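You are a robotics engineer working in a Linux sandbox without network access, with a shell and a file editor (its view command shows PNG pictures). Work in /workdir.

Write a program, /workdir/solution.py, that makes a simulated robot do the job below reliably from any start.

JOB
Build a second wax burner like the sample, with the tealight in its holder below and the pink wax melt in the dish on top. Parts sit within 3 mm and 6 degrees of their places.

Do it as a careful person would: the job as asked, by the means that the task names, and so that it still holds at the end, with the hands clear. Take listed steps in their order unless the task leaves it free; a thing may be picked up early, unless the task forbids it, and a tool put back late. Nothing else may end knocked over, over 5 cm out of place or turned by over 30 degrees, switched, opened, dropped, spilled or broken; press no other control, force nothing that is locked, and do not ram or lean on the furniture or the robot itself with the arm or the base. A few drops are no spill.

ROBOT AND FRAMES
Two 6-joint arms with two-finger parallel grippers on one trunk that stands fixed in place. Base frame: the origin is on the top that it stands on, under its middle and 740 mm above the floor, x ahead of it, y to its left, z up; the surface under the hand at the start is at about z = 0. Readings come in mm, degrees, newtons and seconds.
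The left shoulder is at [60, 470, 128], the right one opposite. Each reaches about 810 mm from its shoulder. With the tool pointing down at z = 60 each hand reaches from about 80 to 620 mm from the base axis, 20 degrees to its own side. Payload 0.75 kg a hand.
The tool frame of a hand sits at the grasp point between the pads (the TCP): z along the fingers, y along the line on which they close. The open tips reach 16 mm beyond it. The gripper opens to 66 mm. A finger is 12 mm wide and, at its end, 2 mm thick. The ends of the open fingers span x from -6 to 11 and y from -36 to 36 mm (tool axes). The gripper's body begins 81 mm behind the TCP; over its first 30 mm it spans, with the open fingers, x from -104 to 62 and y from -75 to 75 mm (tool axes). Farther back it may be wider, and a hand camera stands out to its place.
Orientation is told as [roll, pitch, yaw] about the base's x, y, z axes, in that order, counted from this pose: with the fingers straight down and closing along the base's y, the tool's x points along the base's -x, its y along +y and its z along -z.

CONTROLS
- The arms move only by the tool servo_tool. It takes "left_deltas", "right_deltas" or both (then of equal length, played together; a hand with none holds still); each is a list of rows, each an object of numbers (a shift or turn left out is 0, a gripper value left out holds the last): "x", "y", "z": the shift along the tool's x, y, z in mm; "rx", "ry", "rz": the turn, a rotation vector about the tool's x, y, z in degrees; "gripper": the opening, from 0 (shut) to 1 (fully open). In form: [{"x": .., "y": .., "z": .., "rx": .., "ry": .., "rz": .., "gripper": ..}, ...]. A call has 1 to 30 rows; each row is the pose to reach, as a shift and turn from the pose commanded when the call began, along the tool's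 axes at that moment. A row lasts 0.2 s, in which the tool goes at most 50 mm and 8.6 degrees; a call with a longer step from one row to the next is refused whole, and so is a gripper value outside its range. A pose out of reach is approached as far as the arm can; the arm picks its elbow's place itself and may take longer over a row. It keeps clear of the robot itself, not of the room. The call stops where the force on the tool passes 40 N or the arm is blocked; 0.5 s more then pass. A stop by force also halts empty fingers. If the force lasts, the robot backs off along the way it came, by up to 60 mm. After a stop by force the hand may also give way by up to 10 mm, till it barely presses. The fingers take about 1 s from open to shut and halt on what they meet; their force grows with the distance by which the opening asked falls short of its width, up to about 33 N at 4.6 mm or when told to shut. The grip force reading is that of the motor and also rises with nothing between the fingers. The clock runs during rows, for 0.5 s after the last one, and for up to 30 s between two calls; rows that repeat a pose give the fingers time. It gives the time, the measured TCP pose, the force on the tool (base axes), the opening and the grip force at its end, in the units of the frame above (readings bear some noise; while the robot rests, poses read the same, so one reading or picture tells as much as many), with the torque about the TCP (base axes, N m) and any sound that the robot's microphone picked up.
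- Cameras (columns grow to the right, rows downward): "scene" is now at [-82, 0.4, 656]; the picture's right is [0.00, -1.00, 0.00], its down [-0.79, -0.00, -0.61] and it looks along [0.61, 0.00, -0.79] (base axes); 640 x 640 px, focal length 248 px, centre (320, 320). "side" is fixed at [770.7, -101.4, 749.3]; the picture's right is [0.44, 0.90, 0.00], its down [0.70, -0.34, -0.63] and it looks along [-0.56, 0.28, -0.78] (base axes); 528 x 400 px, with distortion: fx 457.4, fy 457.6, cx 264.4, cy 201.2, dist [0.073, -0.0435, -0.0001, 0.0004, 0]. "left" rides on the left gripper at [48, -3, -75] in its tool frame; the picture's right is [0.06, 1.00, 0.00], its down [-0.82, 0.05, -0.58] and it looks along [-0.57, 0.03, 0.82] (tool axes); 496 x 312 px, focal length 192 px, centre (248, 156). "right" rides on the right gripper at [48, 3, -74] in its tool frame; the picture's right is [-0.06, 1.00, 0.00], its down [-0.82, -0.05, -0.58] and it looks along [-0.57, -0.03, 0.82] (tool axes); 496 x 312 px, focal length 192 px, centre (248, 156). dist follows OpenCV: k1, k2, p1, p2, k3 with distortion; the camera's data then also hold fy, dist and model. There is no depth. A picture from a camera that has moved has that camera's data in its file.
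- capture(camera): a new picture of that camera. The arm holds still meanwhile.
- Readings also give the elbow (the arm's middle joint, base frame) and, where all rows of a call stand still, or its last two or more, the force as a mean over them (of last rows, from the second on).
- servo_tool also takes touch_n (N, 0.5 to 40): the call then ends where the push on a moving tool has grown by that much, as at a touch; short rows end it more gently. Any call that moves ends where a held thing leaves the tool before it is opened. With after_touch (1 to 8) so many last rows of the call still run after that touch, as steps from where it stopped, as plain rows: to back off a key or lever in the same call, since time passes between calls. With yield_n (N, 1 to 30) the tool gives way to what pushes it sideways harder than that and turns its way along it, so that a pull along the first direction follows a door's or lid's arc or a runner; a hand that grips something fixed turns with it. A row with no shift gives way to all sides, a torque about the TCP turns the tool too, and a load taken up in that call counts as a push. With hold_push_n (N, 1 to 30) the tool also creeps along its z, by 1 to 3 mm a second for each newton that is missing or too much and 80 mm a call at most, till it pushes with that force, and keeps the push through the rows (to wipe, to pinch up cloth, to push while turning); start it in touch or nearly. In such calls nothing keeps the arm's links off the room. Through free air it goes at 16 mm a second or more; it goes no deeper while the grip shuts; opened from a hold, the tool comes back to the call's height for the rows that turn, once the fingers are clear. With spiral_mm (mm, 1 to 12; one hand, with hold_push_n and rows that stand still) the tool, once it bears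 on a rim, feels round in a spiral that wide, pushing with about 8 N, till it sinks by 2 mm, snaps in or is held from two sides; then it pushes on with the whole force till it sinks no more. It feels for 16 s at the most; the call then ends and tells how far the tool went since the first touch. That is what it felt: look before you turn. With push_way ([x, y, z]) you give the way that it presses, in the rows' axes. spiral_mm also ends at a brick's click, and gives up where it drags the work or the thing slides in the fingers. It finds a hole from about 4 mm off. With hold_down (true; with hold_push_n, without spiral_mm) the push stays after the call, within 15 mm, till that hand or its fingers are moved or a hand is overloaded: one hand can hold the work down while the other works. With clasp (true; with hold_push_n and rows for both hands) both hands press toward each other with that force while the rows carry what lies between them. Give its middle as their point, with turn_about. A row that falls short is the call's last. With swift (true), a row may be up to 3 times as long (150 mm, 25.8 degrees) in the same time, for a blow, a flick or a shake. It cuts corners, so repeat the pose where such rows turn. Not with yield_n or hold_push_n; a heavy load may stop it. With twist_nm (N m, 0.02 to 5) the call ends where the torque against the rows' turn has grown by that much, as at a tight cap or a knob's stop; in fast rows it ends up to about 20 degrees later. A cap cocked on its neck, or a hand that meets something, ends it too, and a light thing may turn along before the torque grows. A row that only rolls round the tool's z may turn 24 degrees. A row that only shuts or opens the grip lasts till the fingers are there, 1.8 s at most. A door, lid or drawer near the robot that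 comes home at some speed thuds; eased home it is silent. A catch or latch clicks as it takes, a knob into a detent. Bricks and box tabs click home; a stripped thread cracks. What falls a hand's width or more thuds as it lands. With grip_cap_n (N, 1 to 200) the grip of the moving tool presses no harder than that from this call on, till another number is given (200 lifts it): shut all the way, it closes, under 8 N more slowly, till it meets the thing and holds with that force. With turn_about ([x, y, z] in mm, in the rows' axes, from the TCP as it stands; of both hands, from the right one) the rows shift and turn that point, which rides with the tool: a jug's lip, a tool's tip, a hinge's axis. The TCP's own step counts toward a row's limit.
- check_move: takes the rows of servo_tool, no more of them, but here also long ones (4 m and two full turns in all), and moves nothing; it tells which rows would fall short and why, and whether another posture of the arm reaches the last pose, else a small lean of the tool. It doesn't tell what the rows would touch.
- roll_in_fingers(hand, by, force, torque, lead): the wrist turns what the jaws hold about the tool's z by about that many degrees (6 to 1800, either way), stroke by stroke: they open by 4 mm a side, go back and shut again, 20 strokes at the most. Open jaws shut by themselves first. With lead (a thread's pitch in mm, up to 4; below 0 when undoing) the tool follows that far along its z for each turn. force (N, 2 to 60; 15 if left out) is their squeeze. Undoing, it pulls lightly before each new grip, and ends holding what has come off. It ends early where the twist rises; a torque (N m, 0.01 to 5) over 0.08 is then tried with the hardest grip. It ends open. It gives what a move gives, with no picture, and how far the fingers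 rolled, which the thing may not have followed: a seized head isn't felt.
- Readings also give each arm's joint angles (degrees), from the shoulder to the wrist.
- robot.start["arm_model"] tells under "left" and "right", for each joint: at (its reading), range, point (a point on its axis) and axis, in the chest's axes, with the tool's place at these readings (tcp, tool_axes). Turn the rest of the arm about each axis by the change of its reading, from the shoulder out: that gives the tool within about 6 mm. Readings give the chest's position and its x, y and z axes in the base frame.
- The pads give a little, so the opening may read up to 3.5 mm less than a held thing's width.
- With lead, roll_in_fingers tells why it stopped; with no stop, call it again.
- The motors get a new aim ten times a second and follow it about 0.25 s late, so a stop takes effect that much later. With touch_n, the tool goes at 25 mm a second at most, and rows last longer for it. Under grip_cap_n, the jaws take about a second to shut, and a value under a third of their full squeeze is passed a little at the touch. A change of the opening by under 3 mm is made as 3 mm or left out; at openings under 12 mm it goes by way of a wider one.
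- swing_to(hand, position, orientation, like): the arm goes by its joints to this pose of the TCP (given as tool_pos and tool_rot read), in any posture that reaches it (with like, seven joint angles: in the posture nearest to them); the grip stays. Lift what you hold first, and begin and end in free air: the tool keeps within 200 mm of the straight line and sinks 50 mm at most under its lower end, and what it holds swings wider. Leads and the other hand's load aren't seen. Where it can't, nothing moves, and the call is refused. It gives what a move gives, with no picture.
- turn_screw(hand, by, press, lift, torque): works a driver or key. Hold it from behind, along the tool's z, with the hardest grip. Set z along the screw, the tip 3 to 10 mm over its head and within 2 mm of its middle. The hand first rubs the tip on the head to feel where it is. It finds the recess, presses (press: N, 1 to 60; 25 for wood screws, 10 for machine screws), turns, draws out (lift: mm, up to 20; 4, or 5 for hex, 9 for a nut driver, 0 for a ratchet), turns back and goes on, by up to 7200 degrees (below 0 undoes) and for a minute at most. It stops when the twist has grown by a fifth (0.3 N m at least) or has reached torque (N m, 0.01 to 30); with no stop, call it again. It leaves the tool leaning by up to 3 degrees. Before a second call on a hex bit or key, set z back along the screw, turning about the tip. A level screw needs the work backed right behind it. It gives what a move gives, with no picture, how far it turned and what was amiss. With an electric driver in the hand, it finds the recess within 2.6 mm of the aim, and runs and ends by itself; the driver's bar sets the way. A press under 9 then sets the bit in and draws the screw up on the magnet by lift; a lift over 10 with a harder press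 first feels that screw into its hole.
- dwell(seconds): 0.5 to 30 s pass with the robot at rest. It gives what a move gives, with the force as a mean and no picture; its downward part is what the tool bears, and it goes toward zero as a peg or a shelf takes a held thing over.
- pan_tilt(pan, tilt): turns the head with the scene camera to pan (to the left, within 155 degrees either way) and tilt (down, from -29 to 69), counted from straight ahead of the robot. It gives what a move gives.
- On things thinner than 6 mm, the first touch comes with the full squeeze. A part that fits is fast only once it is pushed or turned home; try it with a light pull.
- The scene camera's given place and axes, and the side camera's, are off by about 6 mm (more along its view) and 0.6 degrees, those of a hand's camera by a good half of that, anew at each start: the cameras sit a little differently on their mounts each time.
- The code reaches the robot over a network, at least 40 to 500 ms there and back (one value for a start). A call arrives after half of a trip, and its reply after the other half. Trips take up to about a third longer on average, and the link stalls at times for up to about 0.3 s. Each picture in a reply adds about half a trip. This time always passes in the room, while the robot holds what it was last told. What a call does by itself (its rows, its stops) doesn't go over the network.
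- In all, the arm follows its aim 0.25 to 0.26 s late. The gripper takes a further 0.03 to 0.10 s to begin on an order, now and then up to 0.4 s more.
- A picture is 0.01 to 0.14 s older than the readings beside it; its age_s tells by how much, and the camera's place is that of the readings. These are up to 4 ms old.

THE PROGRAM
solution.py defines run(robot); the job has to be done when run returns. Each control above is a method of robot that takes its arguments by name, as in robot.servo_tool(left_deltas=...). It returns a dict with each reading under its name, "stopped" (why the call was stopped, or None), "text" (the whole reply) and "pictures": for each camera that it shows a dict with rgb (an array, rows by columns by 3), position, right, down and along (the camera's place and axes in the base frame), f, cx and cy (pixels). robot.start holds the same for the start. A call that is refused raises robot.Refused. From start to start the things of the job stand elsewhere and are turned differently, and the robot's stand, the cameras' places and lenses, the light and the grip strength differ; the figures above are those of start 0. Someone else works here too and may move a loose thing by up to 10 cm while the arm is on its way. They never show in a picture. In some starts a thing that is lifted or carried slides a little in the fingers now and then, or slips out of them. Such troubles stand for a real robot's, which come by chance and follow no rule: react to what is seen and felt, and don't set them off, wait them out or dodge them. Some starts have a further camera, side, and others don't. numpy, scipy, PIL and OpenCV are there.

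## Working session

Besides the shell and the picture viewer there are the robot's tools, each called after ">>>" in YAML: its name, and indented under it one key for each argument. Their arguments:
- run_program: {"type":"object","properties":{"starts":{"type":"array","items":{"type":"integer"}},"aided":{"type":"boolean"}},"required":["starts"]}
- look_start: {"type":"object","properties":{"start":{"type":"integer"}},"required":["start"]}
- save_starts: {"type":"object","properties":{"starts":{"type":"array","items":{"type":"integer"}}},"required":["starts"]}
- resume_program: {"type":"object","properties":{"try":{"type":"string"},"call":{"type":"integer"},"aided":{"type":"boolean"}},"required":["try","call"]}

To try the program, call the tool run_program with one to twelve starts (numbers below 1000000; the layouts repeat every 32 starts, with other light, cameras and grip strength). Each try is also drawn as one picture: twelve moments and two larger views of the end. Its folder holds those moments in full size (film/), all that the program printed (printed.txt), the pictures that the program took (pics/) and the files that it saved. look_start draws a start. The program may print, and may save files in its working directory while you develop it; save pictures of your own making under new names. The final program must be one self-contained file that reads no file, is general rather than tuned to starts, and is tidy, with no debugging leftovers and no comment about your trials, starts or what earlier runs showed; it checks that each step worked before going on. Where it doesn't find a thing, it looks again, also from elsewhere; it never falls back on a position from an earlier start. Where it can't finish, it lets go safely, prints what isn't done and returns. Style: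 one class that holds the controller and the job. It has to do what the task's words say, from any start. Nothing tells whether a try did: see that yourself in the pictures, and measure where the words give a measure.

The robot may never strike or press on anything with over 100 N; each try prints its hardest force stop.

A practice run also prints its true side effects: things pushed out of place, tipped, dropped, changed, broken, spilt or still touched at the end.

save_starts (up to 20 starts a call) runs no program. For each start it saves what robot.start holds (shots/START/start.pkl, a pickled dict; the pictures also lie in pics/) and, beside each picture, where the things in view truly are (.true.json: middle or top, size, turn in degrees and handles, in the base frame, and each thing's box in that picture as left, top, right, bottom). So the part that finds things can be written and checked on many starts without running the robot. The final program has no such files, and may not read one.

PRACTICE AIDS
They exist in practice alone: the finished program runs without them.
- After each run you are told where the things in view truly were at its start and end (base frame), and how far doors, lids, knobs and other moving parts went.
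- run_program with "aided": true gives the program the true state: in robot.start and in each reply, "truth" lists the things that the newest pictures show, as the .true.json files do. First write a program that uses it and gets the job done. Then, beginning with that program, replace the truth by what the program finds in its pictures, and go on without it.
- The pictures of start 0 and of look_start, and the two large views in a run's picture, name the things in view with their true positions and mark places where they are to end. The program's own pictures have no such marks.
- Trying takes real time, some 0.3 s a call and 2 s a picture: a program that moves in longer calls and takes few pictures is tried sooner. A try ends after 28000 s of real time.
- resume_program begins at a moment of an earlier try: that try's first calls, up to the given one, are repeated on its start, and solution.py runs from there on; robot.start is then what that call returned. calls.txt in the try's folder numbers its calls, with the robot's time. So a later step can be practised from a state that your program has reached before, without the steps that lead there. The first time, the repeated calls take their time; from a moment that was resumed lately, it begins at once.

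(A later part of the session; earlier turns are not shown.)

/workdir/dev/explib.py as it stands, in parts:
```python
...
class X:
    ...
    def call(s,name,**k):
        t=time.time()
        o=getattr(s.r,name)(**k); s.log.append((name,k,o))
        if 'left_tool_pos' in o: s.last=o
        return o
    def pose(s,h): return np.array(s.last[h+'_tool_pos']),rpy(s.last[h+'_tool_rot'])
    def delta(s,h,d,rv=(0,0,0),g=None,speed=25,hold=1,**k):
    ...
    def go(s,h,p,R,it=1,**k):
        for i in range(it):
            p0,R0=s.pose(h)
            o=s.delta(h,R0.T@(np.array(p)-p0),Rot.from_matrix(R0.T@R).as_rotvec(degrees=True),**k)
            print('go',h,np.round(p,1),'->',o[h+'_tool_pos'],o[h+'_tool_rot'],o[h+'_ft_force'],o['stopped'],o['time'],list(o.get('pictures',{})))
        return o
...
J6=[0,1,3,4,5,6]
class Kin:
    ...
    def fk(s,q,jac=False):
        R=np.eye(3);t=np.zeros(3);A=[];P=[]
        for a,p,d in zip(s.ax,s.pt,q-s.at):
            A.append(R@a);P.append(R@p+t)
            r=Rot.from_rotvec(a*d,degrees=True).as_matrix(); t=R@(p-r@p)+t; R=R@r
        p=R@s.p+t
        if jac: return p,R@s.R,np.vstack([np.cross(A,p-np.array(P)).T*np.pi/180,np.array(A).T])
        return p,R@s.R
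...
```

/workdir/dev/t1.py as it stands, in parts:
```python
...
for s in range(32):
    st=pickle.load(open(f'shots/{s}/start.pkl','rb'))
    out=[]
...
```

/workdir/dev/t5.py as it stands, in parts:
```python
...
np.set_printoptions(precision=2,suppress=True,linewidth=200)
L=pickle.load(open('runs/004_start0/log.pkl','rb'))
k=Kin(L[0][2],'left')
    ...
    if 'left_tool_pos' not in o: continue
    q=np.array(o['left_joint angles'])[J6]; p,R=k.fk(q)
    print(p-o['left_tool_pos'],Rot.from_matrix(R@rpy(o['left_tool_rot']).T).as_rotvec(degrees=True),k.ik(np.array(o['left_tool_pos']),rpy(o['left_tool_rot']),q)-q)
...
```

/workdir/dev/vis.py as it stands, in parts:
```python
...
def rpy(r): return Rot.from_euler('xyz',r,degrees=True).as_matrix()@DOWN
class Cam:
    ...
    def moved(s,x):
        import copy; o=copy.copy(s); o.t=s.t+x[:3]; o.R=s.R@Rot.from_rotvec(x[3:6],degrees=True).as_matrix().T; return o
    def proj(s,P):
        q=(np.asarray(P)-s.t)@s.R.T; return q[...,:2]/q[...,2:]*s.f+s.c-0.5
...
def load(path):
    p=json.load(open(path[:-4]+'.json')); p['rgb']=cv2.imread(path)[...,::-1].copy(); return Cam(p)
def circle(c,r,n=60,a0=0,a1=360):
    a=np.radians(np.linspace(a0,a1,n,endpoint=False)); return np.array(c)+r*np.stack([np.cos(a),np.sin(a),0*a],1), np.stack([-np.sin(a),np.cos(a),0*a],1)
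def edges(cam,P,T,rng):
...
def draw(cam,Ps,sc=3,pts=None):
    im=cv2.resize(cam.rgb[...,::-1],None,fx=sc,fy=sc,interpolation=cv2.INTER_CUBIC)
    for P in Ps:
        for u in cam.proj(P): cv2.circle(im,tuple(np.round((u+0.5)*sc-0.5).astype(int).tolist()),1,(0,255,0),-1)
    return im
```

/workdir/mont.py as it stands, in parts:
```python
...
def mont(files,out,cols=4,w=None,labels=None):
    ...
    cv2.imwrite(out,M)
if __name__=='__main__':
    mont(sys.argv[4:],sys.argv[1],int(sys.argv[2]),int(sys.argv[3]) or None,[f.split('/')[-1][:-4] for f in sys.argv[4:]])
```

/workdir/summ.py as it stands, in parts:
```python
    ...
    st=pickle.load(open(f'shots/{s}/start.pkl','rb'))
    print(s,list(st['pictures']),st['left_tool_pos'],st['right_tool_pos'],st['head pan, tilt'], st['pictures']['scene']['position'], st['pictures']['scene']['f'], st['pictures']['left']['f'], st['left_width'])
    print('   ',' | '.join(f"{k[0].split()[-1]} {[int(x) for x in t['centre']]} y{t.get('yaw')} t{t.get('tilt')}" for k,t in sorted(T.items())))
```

View /workdir/pics/z.png

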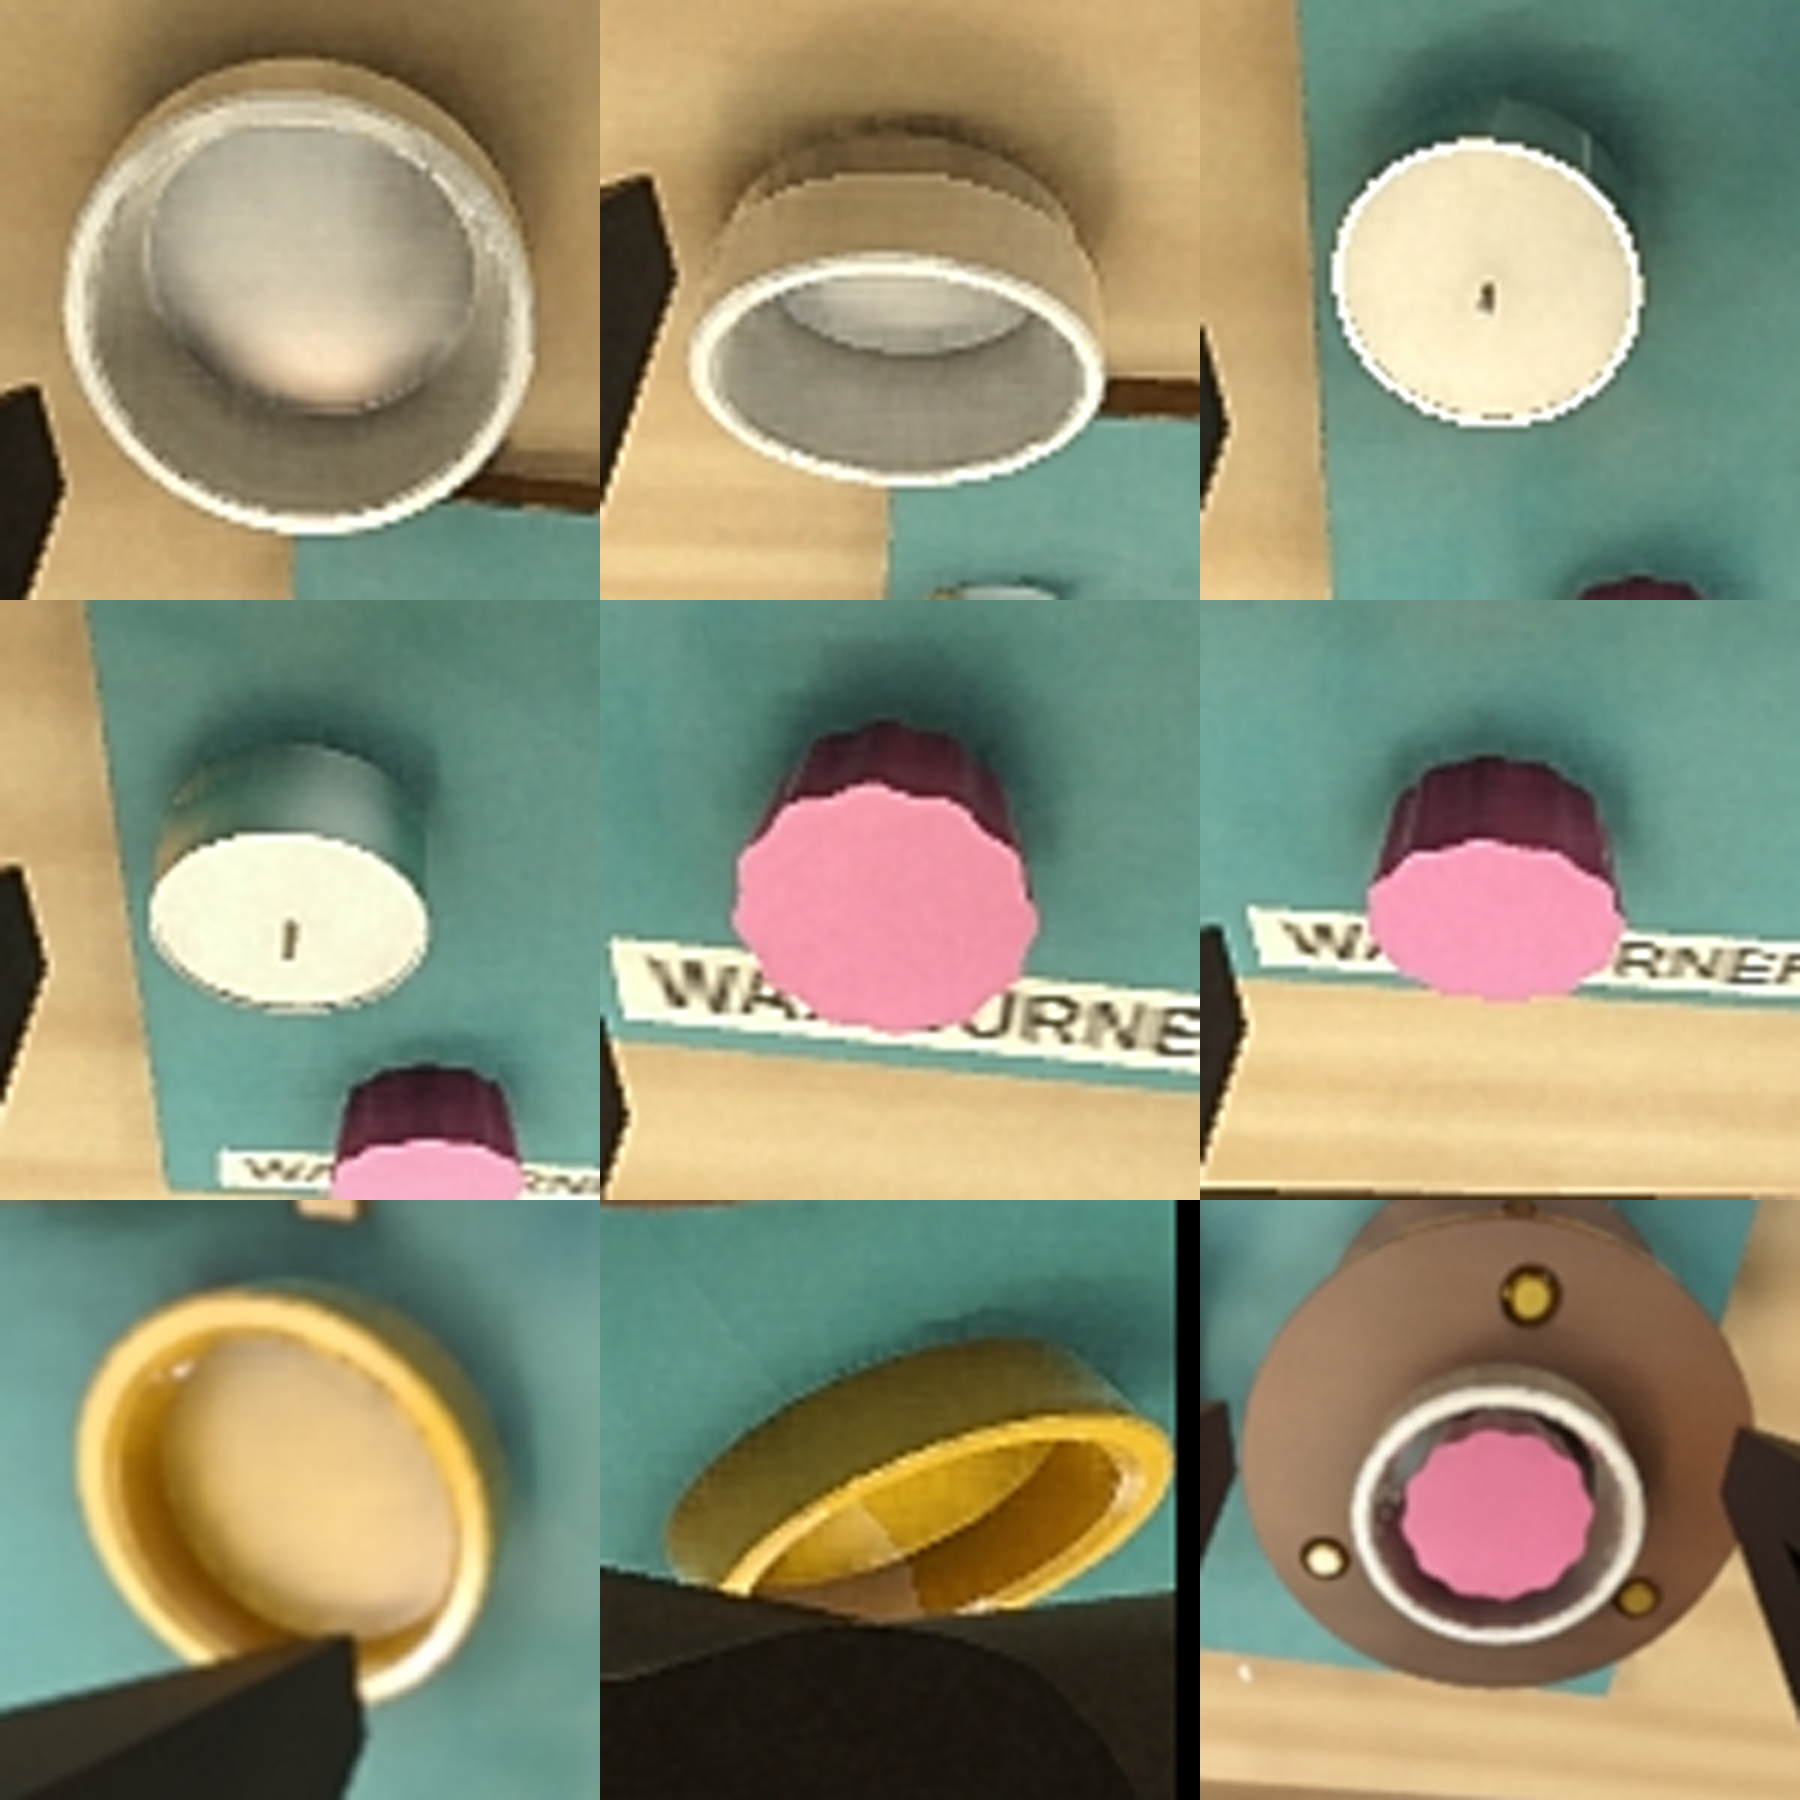

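View /workdir/pics/z2.png

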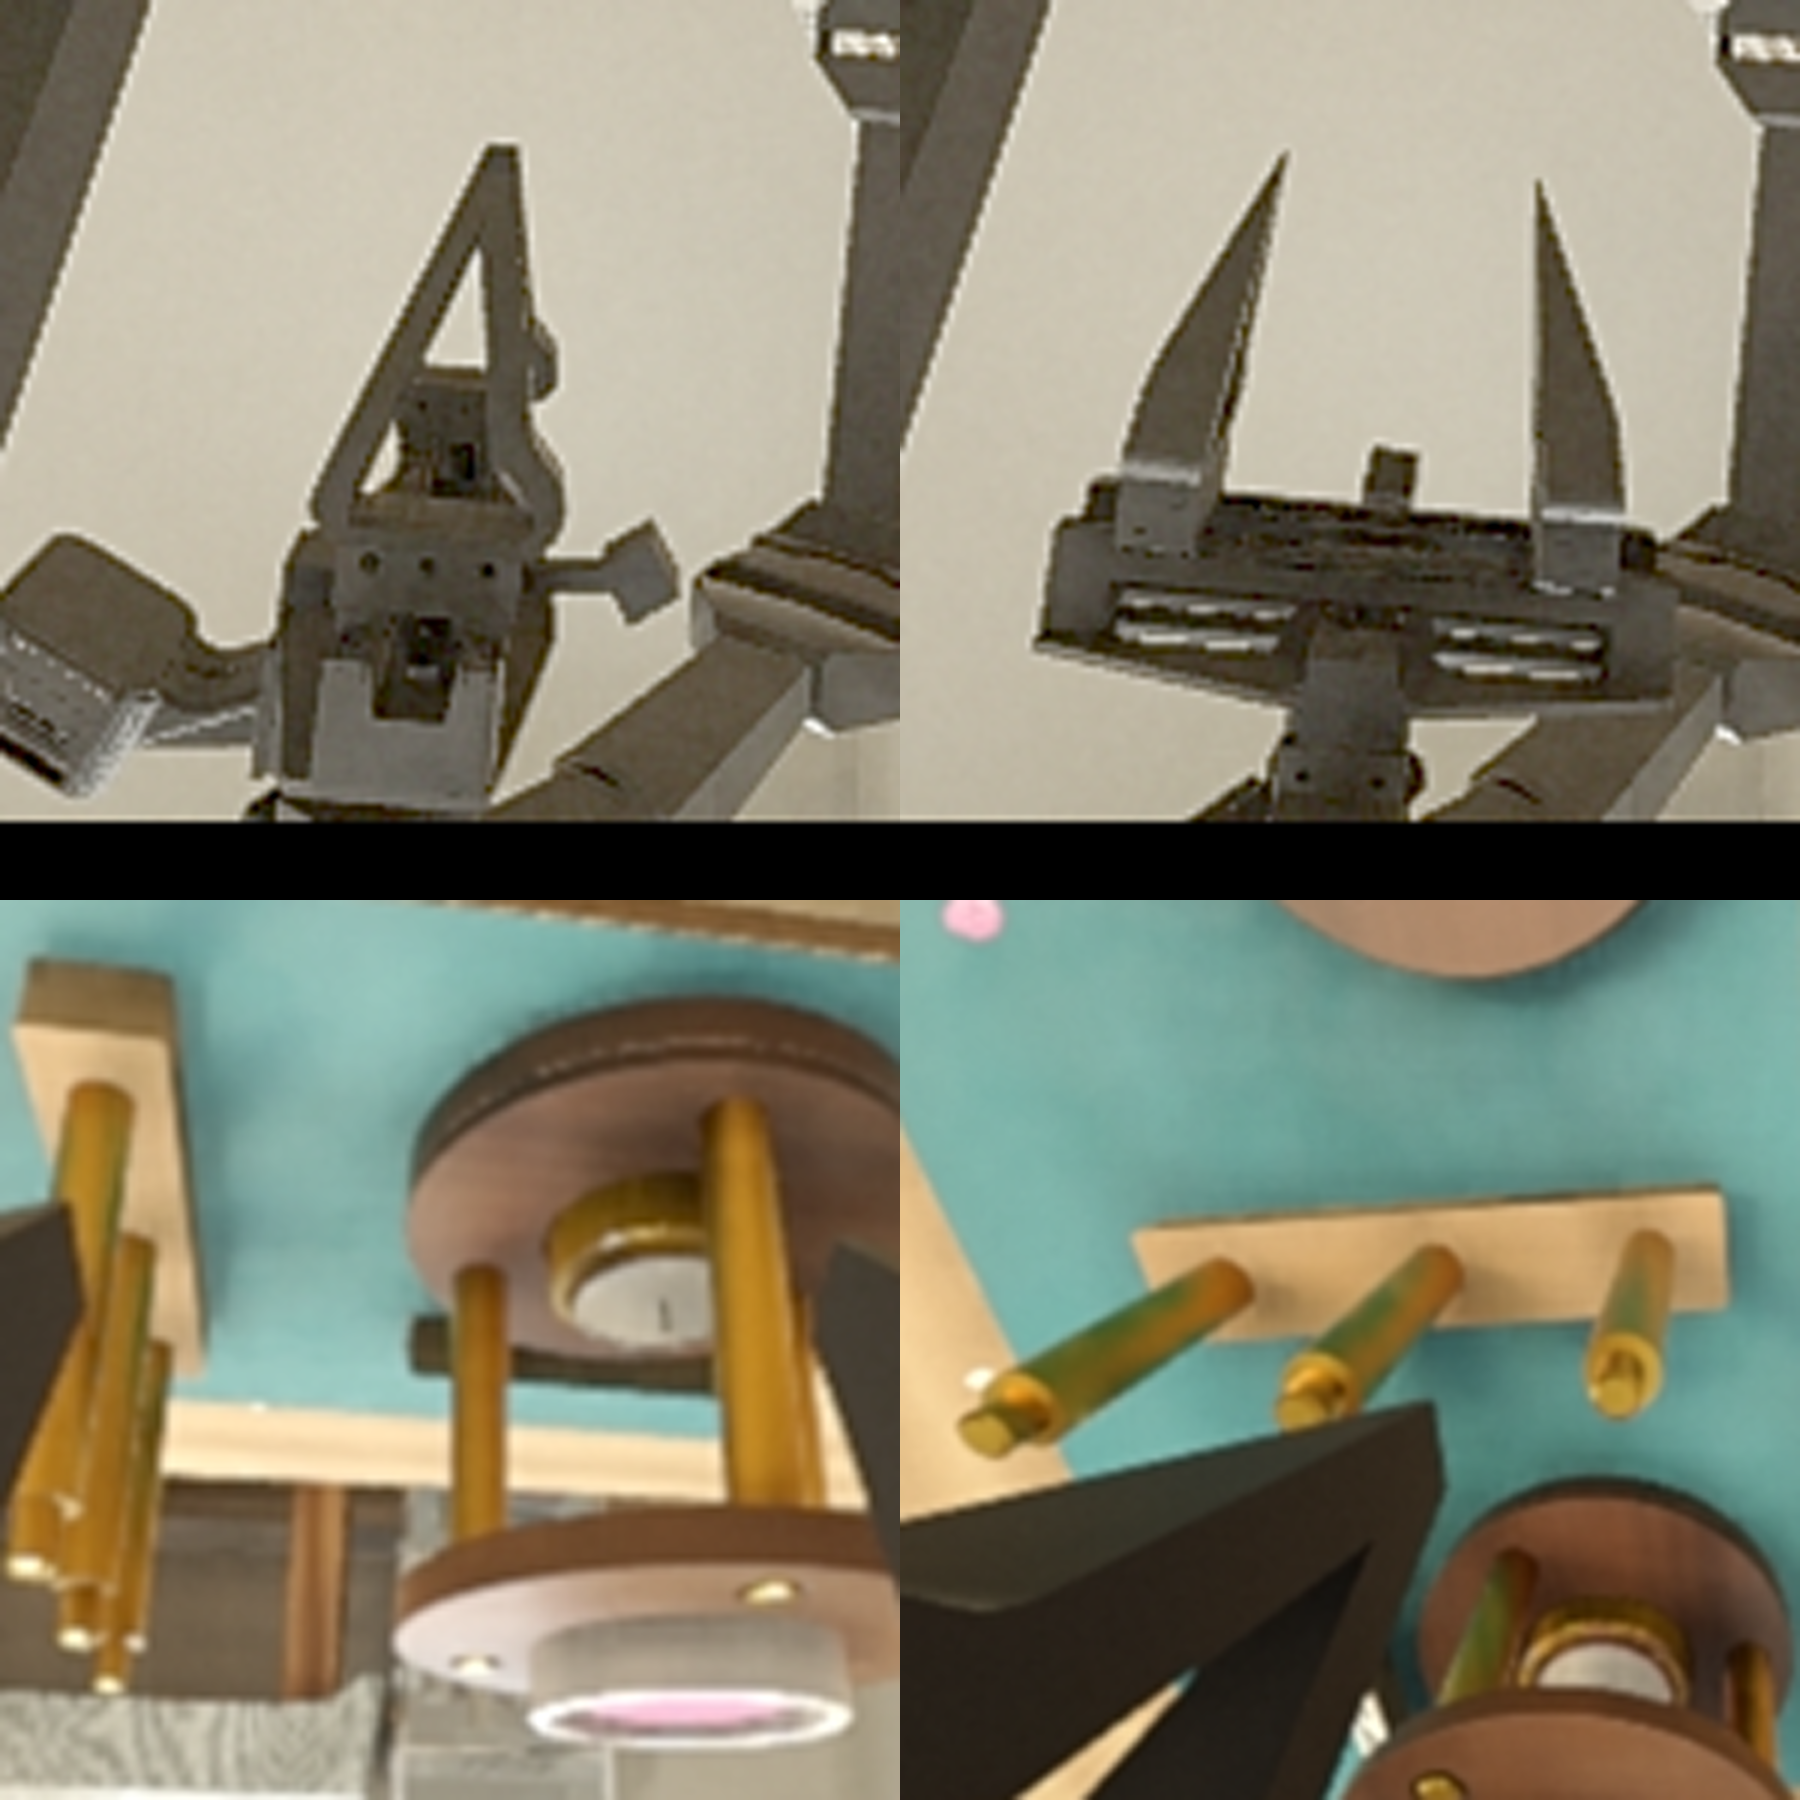

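```bash
cd /workdir; cat > dev/t6.py <<'E'
import sys,pickle; sys.path.insert(0,'dev'); sys.path.insert(0,'.')
from vis import *; from mont import mont
def toolcam(o,p,h):
    c=Cam(p);R=rpy(o[h+'_tool_rot']); c.t=R.T@(c.t-o[h+'_tool_pos']); c.R=c.R@R; return c
V=[]
for s in range(32):
    st=pickle.load(open(f'shots/{s}/start.pkl','rb'))
    for h in ('left','right'): V.append(((s,h),toolcam(st,st['pictures'][h],h),st[h+'_width']))
L=pickle.load(open('runs/004_start0/log.pkl','rb'))
for n,a,o in L[-8:]:
    if n=='capture' and tp['left_width']>5: V.append(((0,'left'),toolcam(tp,o['pictures']['left'],'left'),tp['left_width']))
    else: tp=o
keys=sorted({v[0] for v in V})
# A near tip corner, B far tip corner, C along outer-near edge, D along inner-far edge
g=np.array([6.,0,16, -2,0,16, 11,9,-14, -16,1,-44])
def segs(g,w):
    A,B,C,D=g.reshape(4,3); P=[];T=[]
    for sg in (-1,1):
        f=lambda p:np.array([p[0],sg*(w/2+p[1]),p[2]])
        for a,b,n,lo,hi in ((A,B,6,.2,.8),(A,C,14,.12,1),(B,D,14,.08,1)):
            t=np.linspace(lo,hi,n)[:,None]; P.append(f(a)+t*(f(b)-f(a))); T.append(np.tile((f(b)-f(a))/np.linalg.norm(b-a),(n,1)))
    return np.vstack(P),np.vstack(T)
if __name__=='__main__':
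  X={k:np.zeros(6) for k in keys}
  g0=g.copy()
  for rng in (14,10,7,5,3,2,2):
    O=[]
    for k,c,w in V:
        cc=c.moved(X[k]); P,T=segs(g,w)
        import copy; cd=copy.copy(cc); cd.rgb=np.repeat(np.clip(cc.rgb.max(2,keepdims=True),60,150),3,2) if rng>3 else cc.rgb
        O.append(edges(cd,P,T,rng))
    def res(z):
        g=z[:12]; r=[(g-g0)/np.array([9,9,9,9,9,9,9,9,.01,9,9,.01])*0.3]
        for (k,c,w),(e,n,ok) in zip(V,O):
            i=12+6*keys.index(k); r.append(((c.moved(z[i:i+6]).proj(segs(g,w)[0])-e)*n).sum(1)*ok)
        r.append((z[12:].reshape(-1,6)/[2,2,2,.25,.25,.25]).ravel()*0.3)
        return np.concatenate(r)
    z=np.r_[g,np.ravel([X[k] for k in keys])]
    S=np.zeros((len(res(z)),len(z)),bool); S[:,:12]=True; a=12
    for k,c,w in V:
        i=12+6*keys.index(k); S[a:a+68,i:i+6]=True; a+=68
    S[a:,12:]=np.eye(len(z)-12,dtype=bool)
    z=least_squares(res,z,jac_sparsity=S,loss='soft_l1',f_scale=max(.4,rng/5),max_nfev=15).x
    g=z[:12]; X={k:z[12+6*i:18+6*i] for i,k in enumerate(keys)}
    print(rng,g,np.median(abs(res(z))))
  for h in ('left','right'):
    a=np.array([X[k] for k in keys if k[1]==h]); print(h,a.mean(0),a.std(0),abs(a).max(0))
    a=np.array([V[i][1].moved(X[V[i][0]]).t for i in range(64) if V[i][0][1]==h]); print(a.mean(0),a.std(0))
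  print(X[(0,'left')],X[(0,'right')])
  mont([draw(c.moved(X[k]),[segs(g,w)[0]],3)[250:700,400:1100] for k,c,w in V[:7]+V[-3:-1]],'pics/z.png',3)
E
time python3 dev/t6.py
```

```text
14 [  2.51   4.87  31.22   0.57  -0.96  11.6   16.89   5.79 -14.   -23.97   6.32 -44.  ] 0.44597042449262936
10 [  5.43   2.75  20.81  -0.76   0.05  12.38  14.49  10.84 -13.99 -21.56   5.53 -44.  ] 0.23062229571641368
7 [  7.76   1.02  19.18  -0.59  -0.15  15.55  14.53  15.13 -14.   -23.97   6.43 -44.  ] 0.17854905171095714
5 [  8.01   0.86  18.69  -0.87   0.05  16.33  14.19  16.4  -14.   -23.8    6.31 -44.  ] 0.1665550951023655
3 [  8.64   0.4   17.26  -1.06  -0.03  16.05  14.45  15.57 -14.   -23.22   6.09 -44.  ] 0.11574348439236992
2 [  8.65   0.41  17.24  -1.1    0.01  16.13  14.63  14.99 -14.   -23.18   6.08 -44.  ] 0.11208391617319227
2 [  8.74   0.36  17.05  -1.1    0.02  16.14  14.72  14.72 -14.   -23.11   6.07 -44.  ] 0.10945204304558656
left [ 0.25  0.57  0.65  0.16 -0.16  0.78] [2.77 7.2  5.6  1.32 0.85 4.07] [ 5.51 28.27 16.44  5.69  3.24 17.34]
[ 47.92  -2.16 -73.78] [2.26 7.07 5.61]
right [-0.09  0.48 -0.26  0.17  0.01  0.23] [3.05 1.56 3.95 0.19 0.25 0.19] [6.07 5.   9.15 0.7  0.55 0.5 ]
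[ 48.14   3.52 -74.96] [3.   1.51 3.88]
[-1.21 -1.48 -3.15 -0.43  0.01  0.24] [-0.75  0.94 -5.92  0.17  0.08  0.36]
real	0m23.771s
user	0m23.409s
sys	0m0.376s
```

View /workdir/pics/z.png

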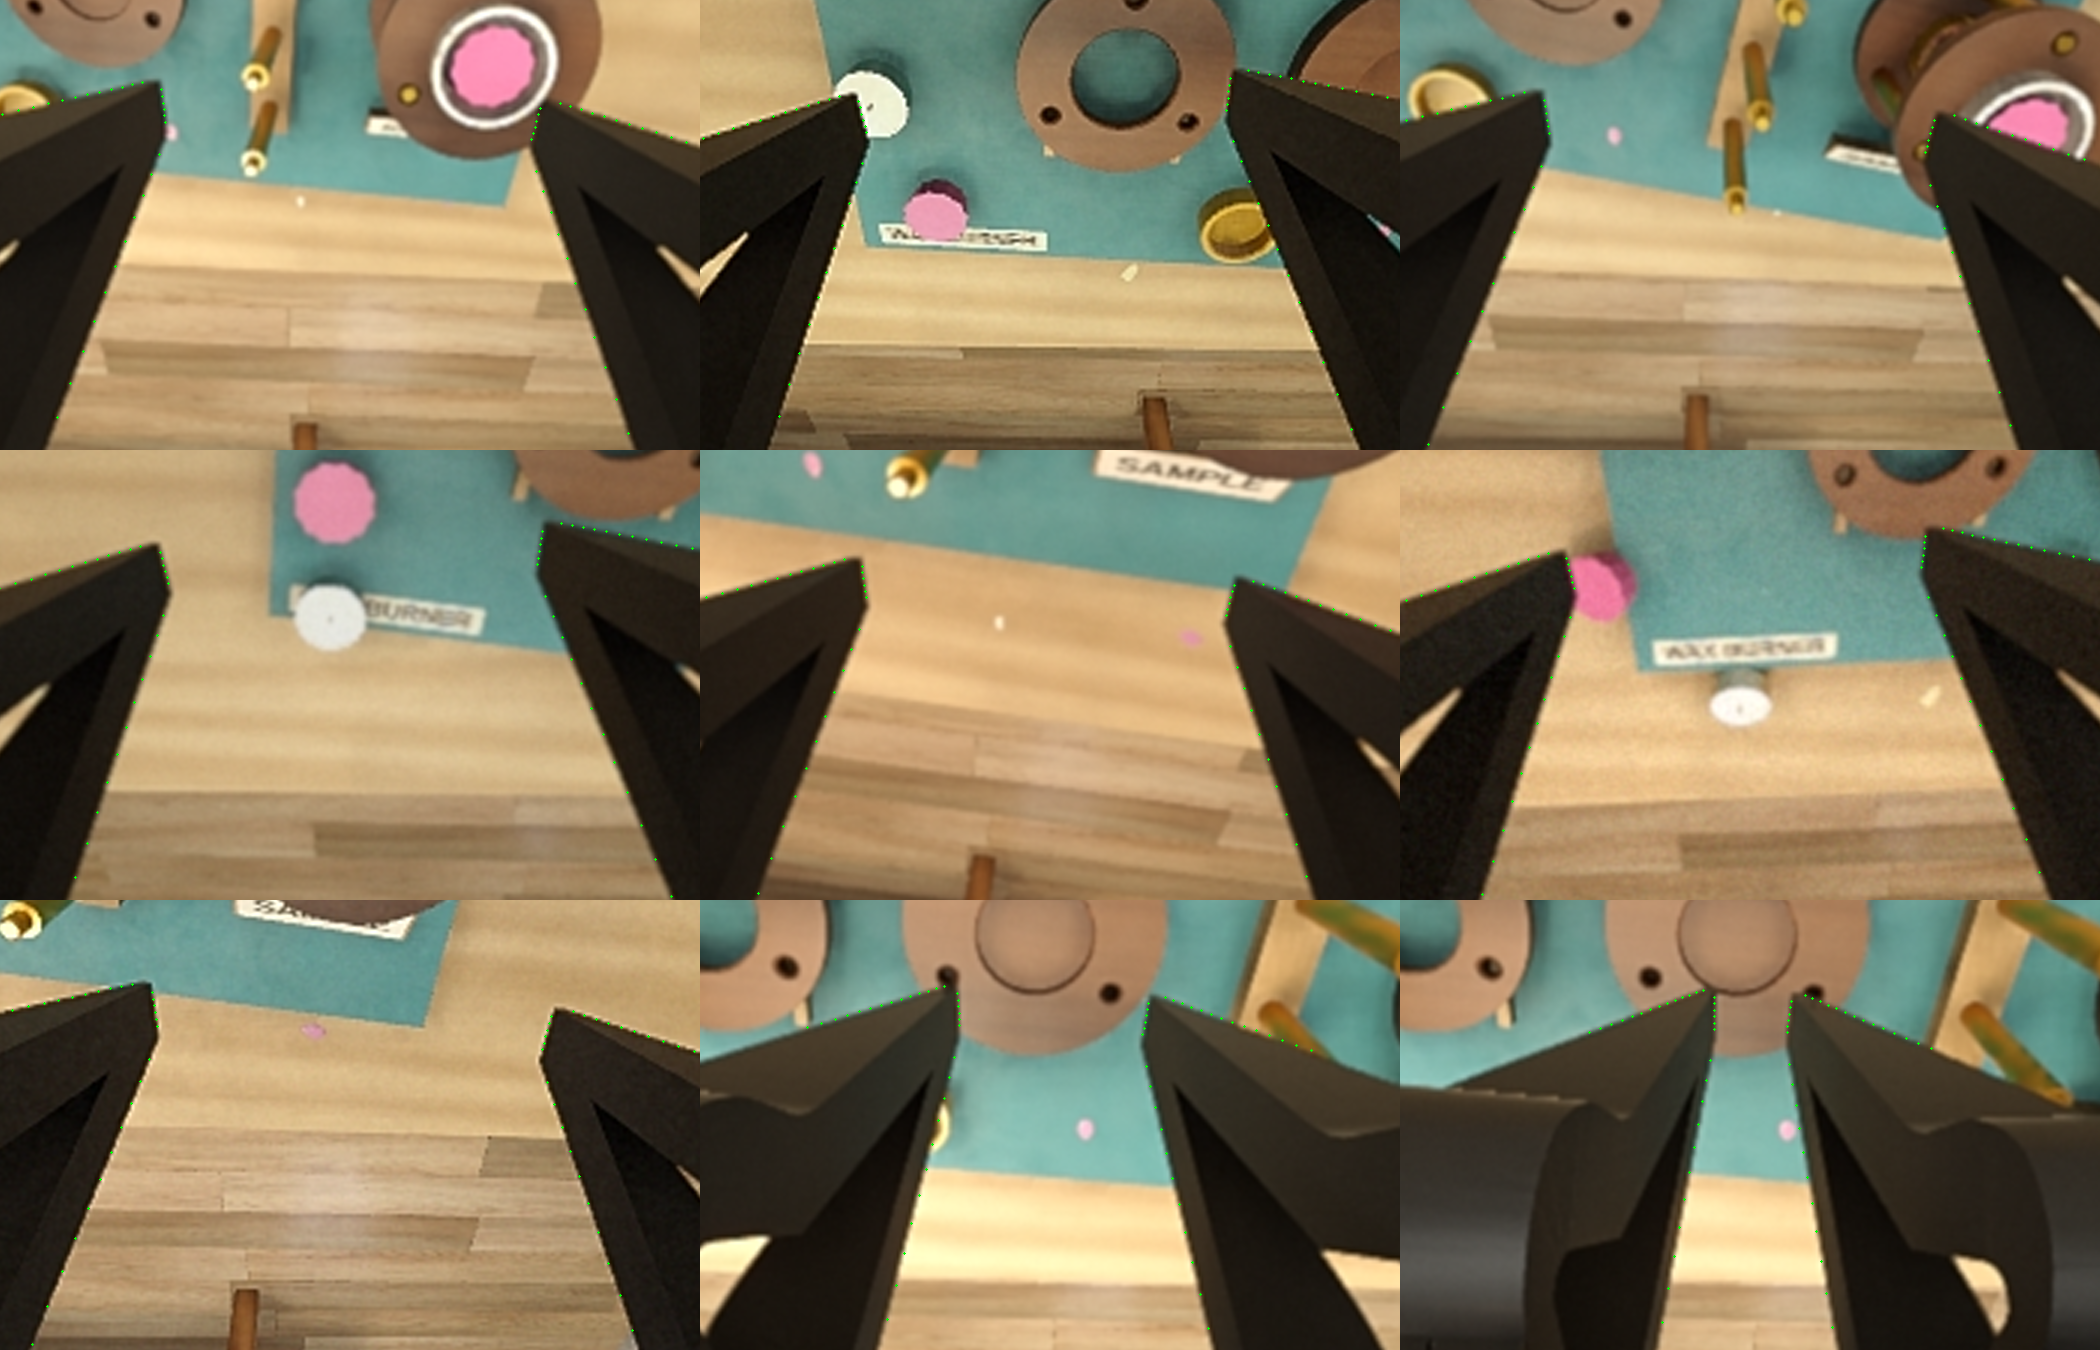

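```bash
cd /workdir; cat > dev/t7.py <<'E'
import sys,pickle; sys.path.insert(0,'dev'); sys.path.insert(0,'.')
from vis import *; from mont import mont
from explib import Kin,J6
y=np.radians(86.0); K=np.array([[np.cos(y),-np.sin(y),0],[np.sin(y),np.cos(y),0],[0,0,1]]); o=np.array([406,182,0.])
def line(a,b,n): 
    a=o+K@a;b=o+K@b; return a+np.linspace(0,1,n)[:,None]*(b-a),np.tile((b-a)/np.linalg.norm(b-a),(n,1))
def model(cam):
    out=[]
    for c,r,h in (((0,38,27),56,18),((-142,35,28),55,10)):
        P,T=circle(o+K@c,r,120); n=np.cross(T,[0,0,1]); vis=((cam.t-P)*n).sum(1)<0
        out.append((P[vis],T[vis]))
    C=[(-300,-105,9),(300,-105,9),(300,105,9),(-300,105,9)]
    for i in range(4): out.append(line(C[i],C[(i+1)%4],100 if i%2==0 else 50))
    P,T=np.vstack([a for a,b in out]),np.vstack([b for a,b in out])
    ok=(P-cam.t)@cam.R[2]>30
    return P[ok],T[ok]
MT={'left':np.array([-1.21,-1.48,-3.15,-0.43,0.01,0.24]),'right':np.array([-0.75,0.94,-5.92,0.17,0.08,0.36])}
OUT=[]
import copy
for run in ('004','005'):
  L=pickle.load(open(f'runs/{run}_start0/log.pkl','rb'))
  for i,(nm,a,r) in enumerate(L):
    if nm!='capture': tp=r; continue
    h=a['camera']
    if h=='side': continue
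    c0=Cam(r['pictures'][h]); R=rpy(tp[h+'_tool_rot']); p=np.array(tp[h+'_tool_pos'])
    m=copy.copy(c0); m.t=R.T@(c0.t-p); m.R=c0.R@R; m=m.moved(MT[h])
    c0.t=p+R@m.t; c0.R=m.R@R.T
    c=c0; x=np.zeros(6)
    f=c0.rgb.astype(float); teal=np.clip(((f[...,1]+f[...,2])/2-f[...,0])/((f[...,1]+f[...,2])/2+f[...,0]+30)/0.1,0,1)
    dark=cv2.dilate(cv2.morphologyEx(((f.max(2)<75)&(teal<.5)).astype(np.uint8),cv2.MORPH_OPEN,np.ones((7,7))),np.ones((7,7)))
    for rng in (20,14,10,6,4,3,2,2):
        P,T=model(c); cd=copy.copy(c)
        if rng>3: cd.rgb=np.repeat(teal[...,None]*100,3,2)
        e,n,ok=edges(cd,P,T,rng); ij=np.clip(e.round().astype(int),0,[495,311]); ok&=dark[ij[:,1],ij[:,0]]==0
        x=least_squares(lambda x:np.r_[((c0.moved(x).proj(P[ok])-e[ok])*n[ok]).sum(1),x/[10,10,10,4,4,4]*.5],x,loss='cauchy',f_scale=rng/6).x; c=c0.moved(x)
    rs=((c.proj(P[ok])-e[ok])*n[ok]).sum(1)
    Rt=c.R.T@m.R; pt=c.t-Rt@m.t
    q=np.array(tp[h+'_joint angles'])[J6]
    k=Kin(L[0][2],h); J=k.fk(q,True)[2]; ev=np.r_[pt-p,Rot.from_matrix(Rt@R.T).as_rotvec(degrees=True)]
    print(run,i,h,p,tp[h+'_tool_rot'],'err',ev,'dq',np.linalg.solve(J,ev),ok.sum(),round(np.median(abs(rs)),2))
    OUT.append((run,i,h,c,pt,Rt))
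pickle.dump(OUT,open('dev/cams0.pkl','wb'))
E
python3 dev/t7.py
```

```text
004 2 left [347.  187.1 199. ] [0.6, 0.4, 0.2] err [-1.25  3.85  1.86 -0.73  1.6  -0.34] dq [-1.07 -0.3   0.05  1.63  0.87 -1.5 ] 310 0.18
004 5 left [348.5 183.6 138.7] [0.0, -0.2, 0.0] err [-0.55  3.3   2.05 -0.54  1.76 -0.  ] dq [-1.08 -0.04 -0.35  1.68  1.25 -1.49] 261 0.16
004 8 left [347.6 183.2  99.9] [-0.1, -0.1, -0.2] err [-0.41  3.84  1.66 -0.64  1.66  0.14] dq [-1.14 -0.19 -0.06  1.74  0.98 -1.62] 213 0.19
004 11 left [345.7 184.3  68.3] [0.0, 0.3, 0.0] err [-0.25  3.74  2.12 -0.49  1.73  0.36] dq [-1.13 -0.13 -0.24  1.75  1.26 -1.54] 152 0.2
004 14 left [317.6 185.2  69.9] [0.2, -0.1, 0.3] err [ 0.22  4.5   1.51 -0.49  1.69  0.31] dq [-1.3  -0.21 -0.02  1.79  1.   -1.82] 179 0.18
004 56 left [345.5 183.1 192.9] [0.8, 0.7, -0.4] err [-1.68  3.95  1.81 -0.7   1.5  -0.29] dq [-0.98 -0.42  0.23  1.53  0.75 -1.38] 316 0.16
004 58 left [345.2 182.5 193.3] [0.7, 0.8, -0.4] err [-1.47  3.79  1.69 -0.71  1.55 -0.3 ] dq [-1.01 -0.35  0.17  1.57  0.77 -1.42] 303 0.18
004 60 left [346.2 183.2 193.4] [0.8, 0.6, -0.4] err [-1.18  3.74  1.69 -0.72  1.58 -0.31] dq [-1.05 -0.29  0.08  1.61  0.81 -1.47] 288 0.18
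004 62 left [346.1 181.7 194.2] [0.4, 0.5, -0.4] err [-1.28  3.97  1.98 -0.68  1.57 -0.32] dq [-1.04 -0.33  0.08  1.58  0.88 -1.47] 319 0.17
005 67 right [ 239.3 -101.    83.7] [0.6, -0.3, 0.0] err [-0.66  7.82 -1.49 -0.93 -4.53  5.6 ] dq [ 2.73  0.59 -0.56 -4.88 -1.17 -0.93] 130 0.17
005 70 right [ 191.3 -107.4   57.6] [0.4, -20.2, -0.3] err [ 81.39   8.34 -51.68  -1.36 -12.97   6.42] dq [ -5.88   8.94   2.29 -19.16 -12.28   2.66] 93 0.23
005 73 right [363.  -84.9  84.9] [0.8, -0.1, 0.3] err [-4.93  6.92 -0.98 -2.29 -6.53  5.29] dq [ 3.61 -1.03  1.91 -6.76 -3.14  0.04] 77 0.23
005 76 right [328.9 -90.6  71.6] [0.8, -20.6, -0.5] err [ 4.38 23.79 17.05 -7.13 -1.26  5.62] dq [  2.46   4.73 -10.85  -1.78  10.66  -6.34] 72 0.25
005 79 right [427.6 -63.1  85.9] [0.2, -15.3, 0.7] err [-3.55  8.23  3.55 -2.18 -6.67  5.72] dq [ 2.98 -1.6   3.29 -6.88 -4.26 -0.42] 67 0.15
005 82 right [393.8 -66.9  83. ] [1.2, -25.6, -0.6] err [ -8.71  11.55   3.97  -2.51 -10.96   8.15] dq [  4.88  -2.17   6.16 -13.59  -6.62   4.59] 76 0.29
005 85 left [450.6 121.6 152.2] [-0.1, 0.1, -0.2] err [-0.99  3.49  1.69 -0.84  1.52 -0.58] dq [-0.84 -0.28  0.16  1.64  0.69 -1.33] 134 0.15
005 87 left [453.6 119.4  85.2] [-0.5, -0.4, -0.1] err [-0.32  3.49  1.25 -0.74  1.58 -0.22] dq [-0.87 -0.09 -0.09  1.64  0.87 -1.34] 76 0.15
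005 89 left [349.1 177.3 191.9] [0.6, 0.4, 0.0] err [-1.33  4.19  1.82 -0.73  1.61 -0.32] dq [-1.07 -0.38  0.18  1.64  0.81 -1.5 ] 316 0.18
005 91 left [326.6 289.4 182.6] [-0.3, 0.1, 0.0] err [-1.34  2.53  1.38 -1.02  1.42 -0.28] dq [-1.25 -0.12 -0.13  1.66  0.87 -1.81] 223 0.17
005 93 left [329.3 290.6 181.6] [-0.6, 0.2, 79.7] err [-0.34  2.6   1.36 -0.48  1.33 -0.21] dq [-1.06  0.18 -0.46  1.17  1.12 -1.48] 96 0.21
005 95 left [351.1 407.7 186.8] [-0.2, 0.5, 0.7] err [-0.16  1.77  0.62 -1.9   0.9  -0.2 ] dq [-1.69  0.2  -0.32  2.05  0.61 -2.21] 176 0.19
005 97 left [346.7 411.9 215.6] [0.1, 0.7, -0.2] err [-0.37  1.96  0.4  -1.98  0.8  -0.41] dq [-1.77  0.11 -0.18  2.07  0.46 -2.31] 197 0.19
005 99 left [253.1 330.7 225. ] [-0.1, -1.0, 0.1] err [ 3.76  2.61  2.25 -0.93  2.2  -0.83] dq [-2.81  1.1  -1.32  2.1   1.42 -3.66] 192 0.3
005 101 left [250.6 350.7 130.7] [0.2, -35.2, 0.2] err [ 2.59  6.51 -1.31  0.18  1.65  0.91] dq [-3.39 -0.11 -0.35  2.51 -0.47 -3.81] 204 0.19
005 103 left [245.3 331.4 218.3] [0.0, 0.0, -0.7] err [ 3.23  5.32 -2.92 -1.6   1.59 -1.13] dq [-3.47  0.11  0.47  2.25 -0.26 -4.65] 164 0.29
005 106 right [279.1 -99.1 136.4] [-1.3, -51.2, 91.3] err [-11.97   5.11  -9.32  -2.96  -5.77   4.14] dq [ 3.28 -0.08  0.41 -3.95 -3.38 -2.04] 256 0.15
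005 109 right [279.3 -99.4 135.9] [-1.1, -51.1, 91.2] err [-12.48   4.95  -9.16  -3.02  -5.79   4.12] dq [ 3.36 -0.2   0.49 -4.06 -3.47 -1.88] 250 0.18
005 112 right [ 279.4 -100.   135.1] [-1.0, -51.0, 91.0] err [-12.71   4.82  -9.02  -3.06  -5.78   4.08] dq [ 3.41 -0.28  0.52 -4.19 -3.54 -1.69] 242 0.17
```

```bash
cd /workdir; cat > dev/t8.py <<'E'
import sys,pickle; sys.path.insert(0,'dev'); sys.path.insert(0,'.')
from vis import *; from mont import mont
y=np.radians(86.0); K=np.array([[np.cos(y),-np.sin(y),0],[np.sin(y),np.cos(y),0],[0,0,1]]); o=np.array([406,182,0.])
C={(r,i):c for r,i,h,c,p,R in pickle.load(open('dev/cams0.pkl','rb'))}
def ortho(c,org,u,v,us,vs,res,grid=10):
    a=np.arange(us[0],us[1],res);b=np.arange(vs[1],vs[0],-res);A,B=np.meshgrid(a,b)
    P=o+(np.array(org)+A[...,None]*np.array(u)+B[...,None]*np.array(v))@K.T
    uv=c.proj(P).astype(np.float32); im=cv2.remap(c.rgb,uv[...,0],uv[...,1],cv2.INTER_CUBIC)[...,::-1].copy()
    for x in range(int(np.ceil(us[0]/grid))*grid,int(us[1]),grid):
        X=int((x-us[0])/res); im[::6,X]=255; cv2.putText(im,str(x),(X-10,12),0,.35,(0,0,255),1)
    for x in range(int(np.ceil(vs[0]/grid))*grid+grid,int(vs[1]),grid):
        X=int((vs[1]-x)/res); im[X,::6]=255; cv2.putText(im,str(x),(0,X+4),0,.35,(0,0,255),1)
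    return im
def side(c,xy,us=(-30,30),vs=(10,135),res=0.14):
    d=(K.T@(c.t-o))[:2]-xy; d/=np.linalg.norm(d); return ortho(c,[*xy,0],[d[1],-d[0],0],[0,0,1],us,vs,res)
if __name__=='__main__':
    mont([ortho(C['005',93],[0,0,29],[1,0,0],[0,1,0],(80,145),(-75,105),.2),ortho(C['005',89],[0,0,29],[1,0,0],[0,1,0],(80,145),(-75,105),.2),side(C['004',5],(112,65)),side(C['005',101],(112,65)),side(C['004',8],(112,15))],'pics/z.png',5)
    mont([ortho(C['005',95],[228,40,z],[1,0,0],[0,1,0],(-62,62),(-62,62),.2) for z in (115,131)]+[side(C['005',101],(228,40),(-62,62),(10,135),.2)]+[ortho(C['005',85],[0,0,9],[1,0,0],[0,1,0],(-310,-70),(-110,40),.38),ortho(C['005',91],[0,0,9],[1,0,0],[0,1,0],(120,310),(-110,40),.3)],'pics/z2.png',3)
E
python3 dev/t8.py
```

```text
(no output)
```

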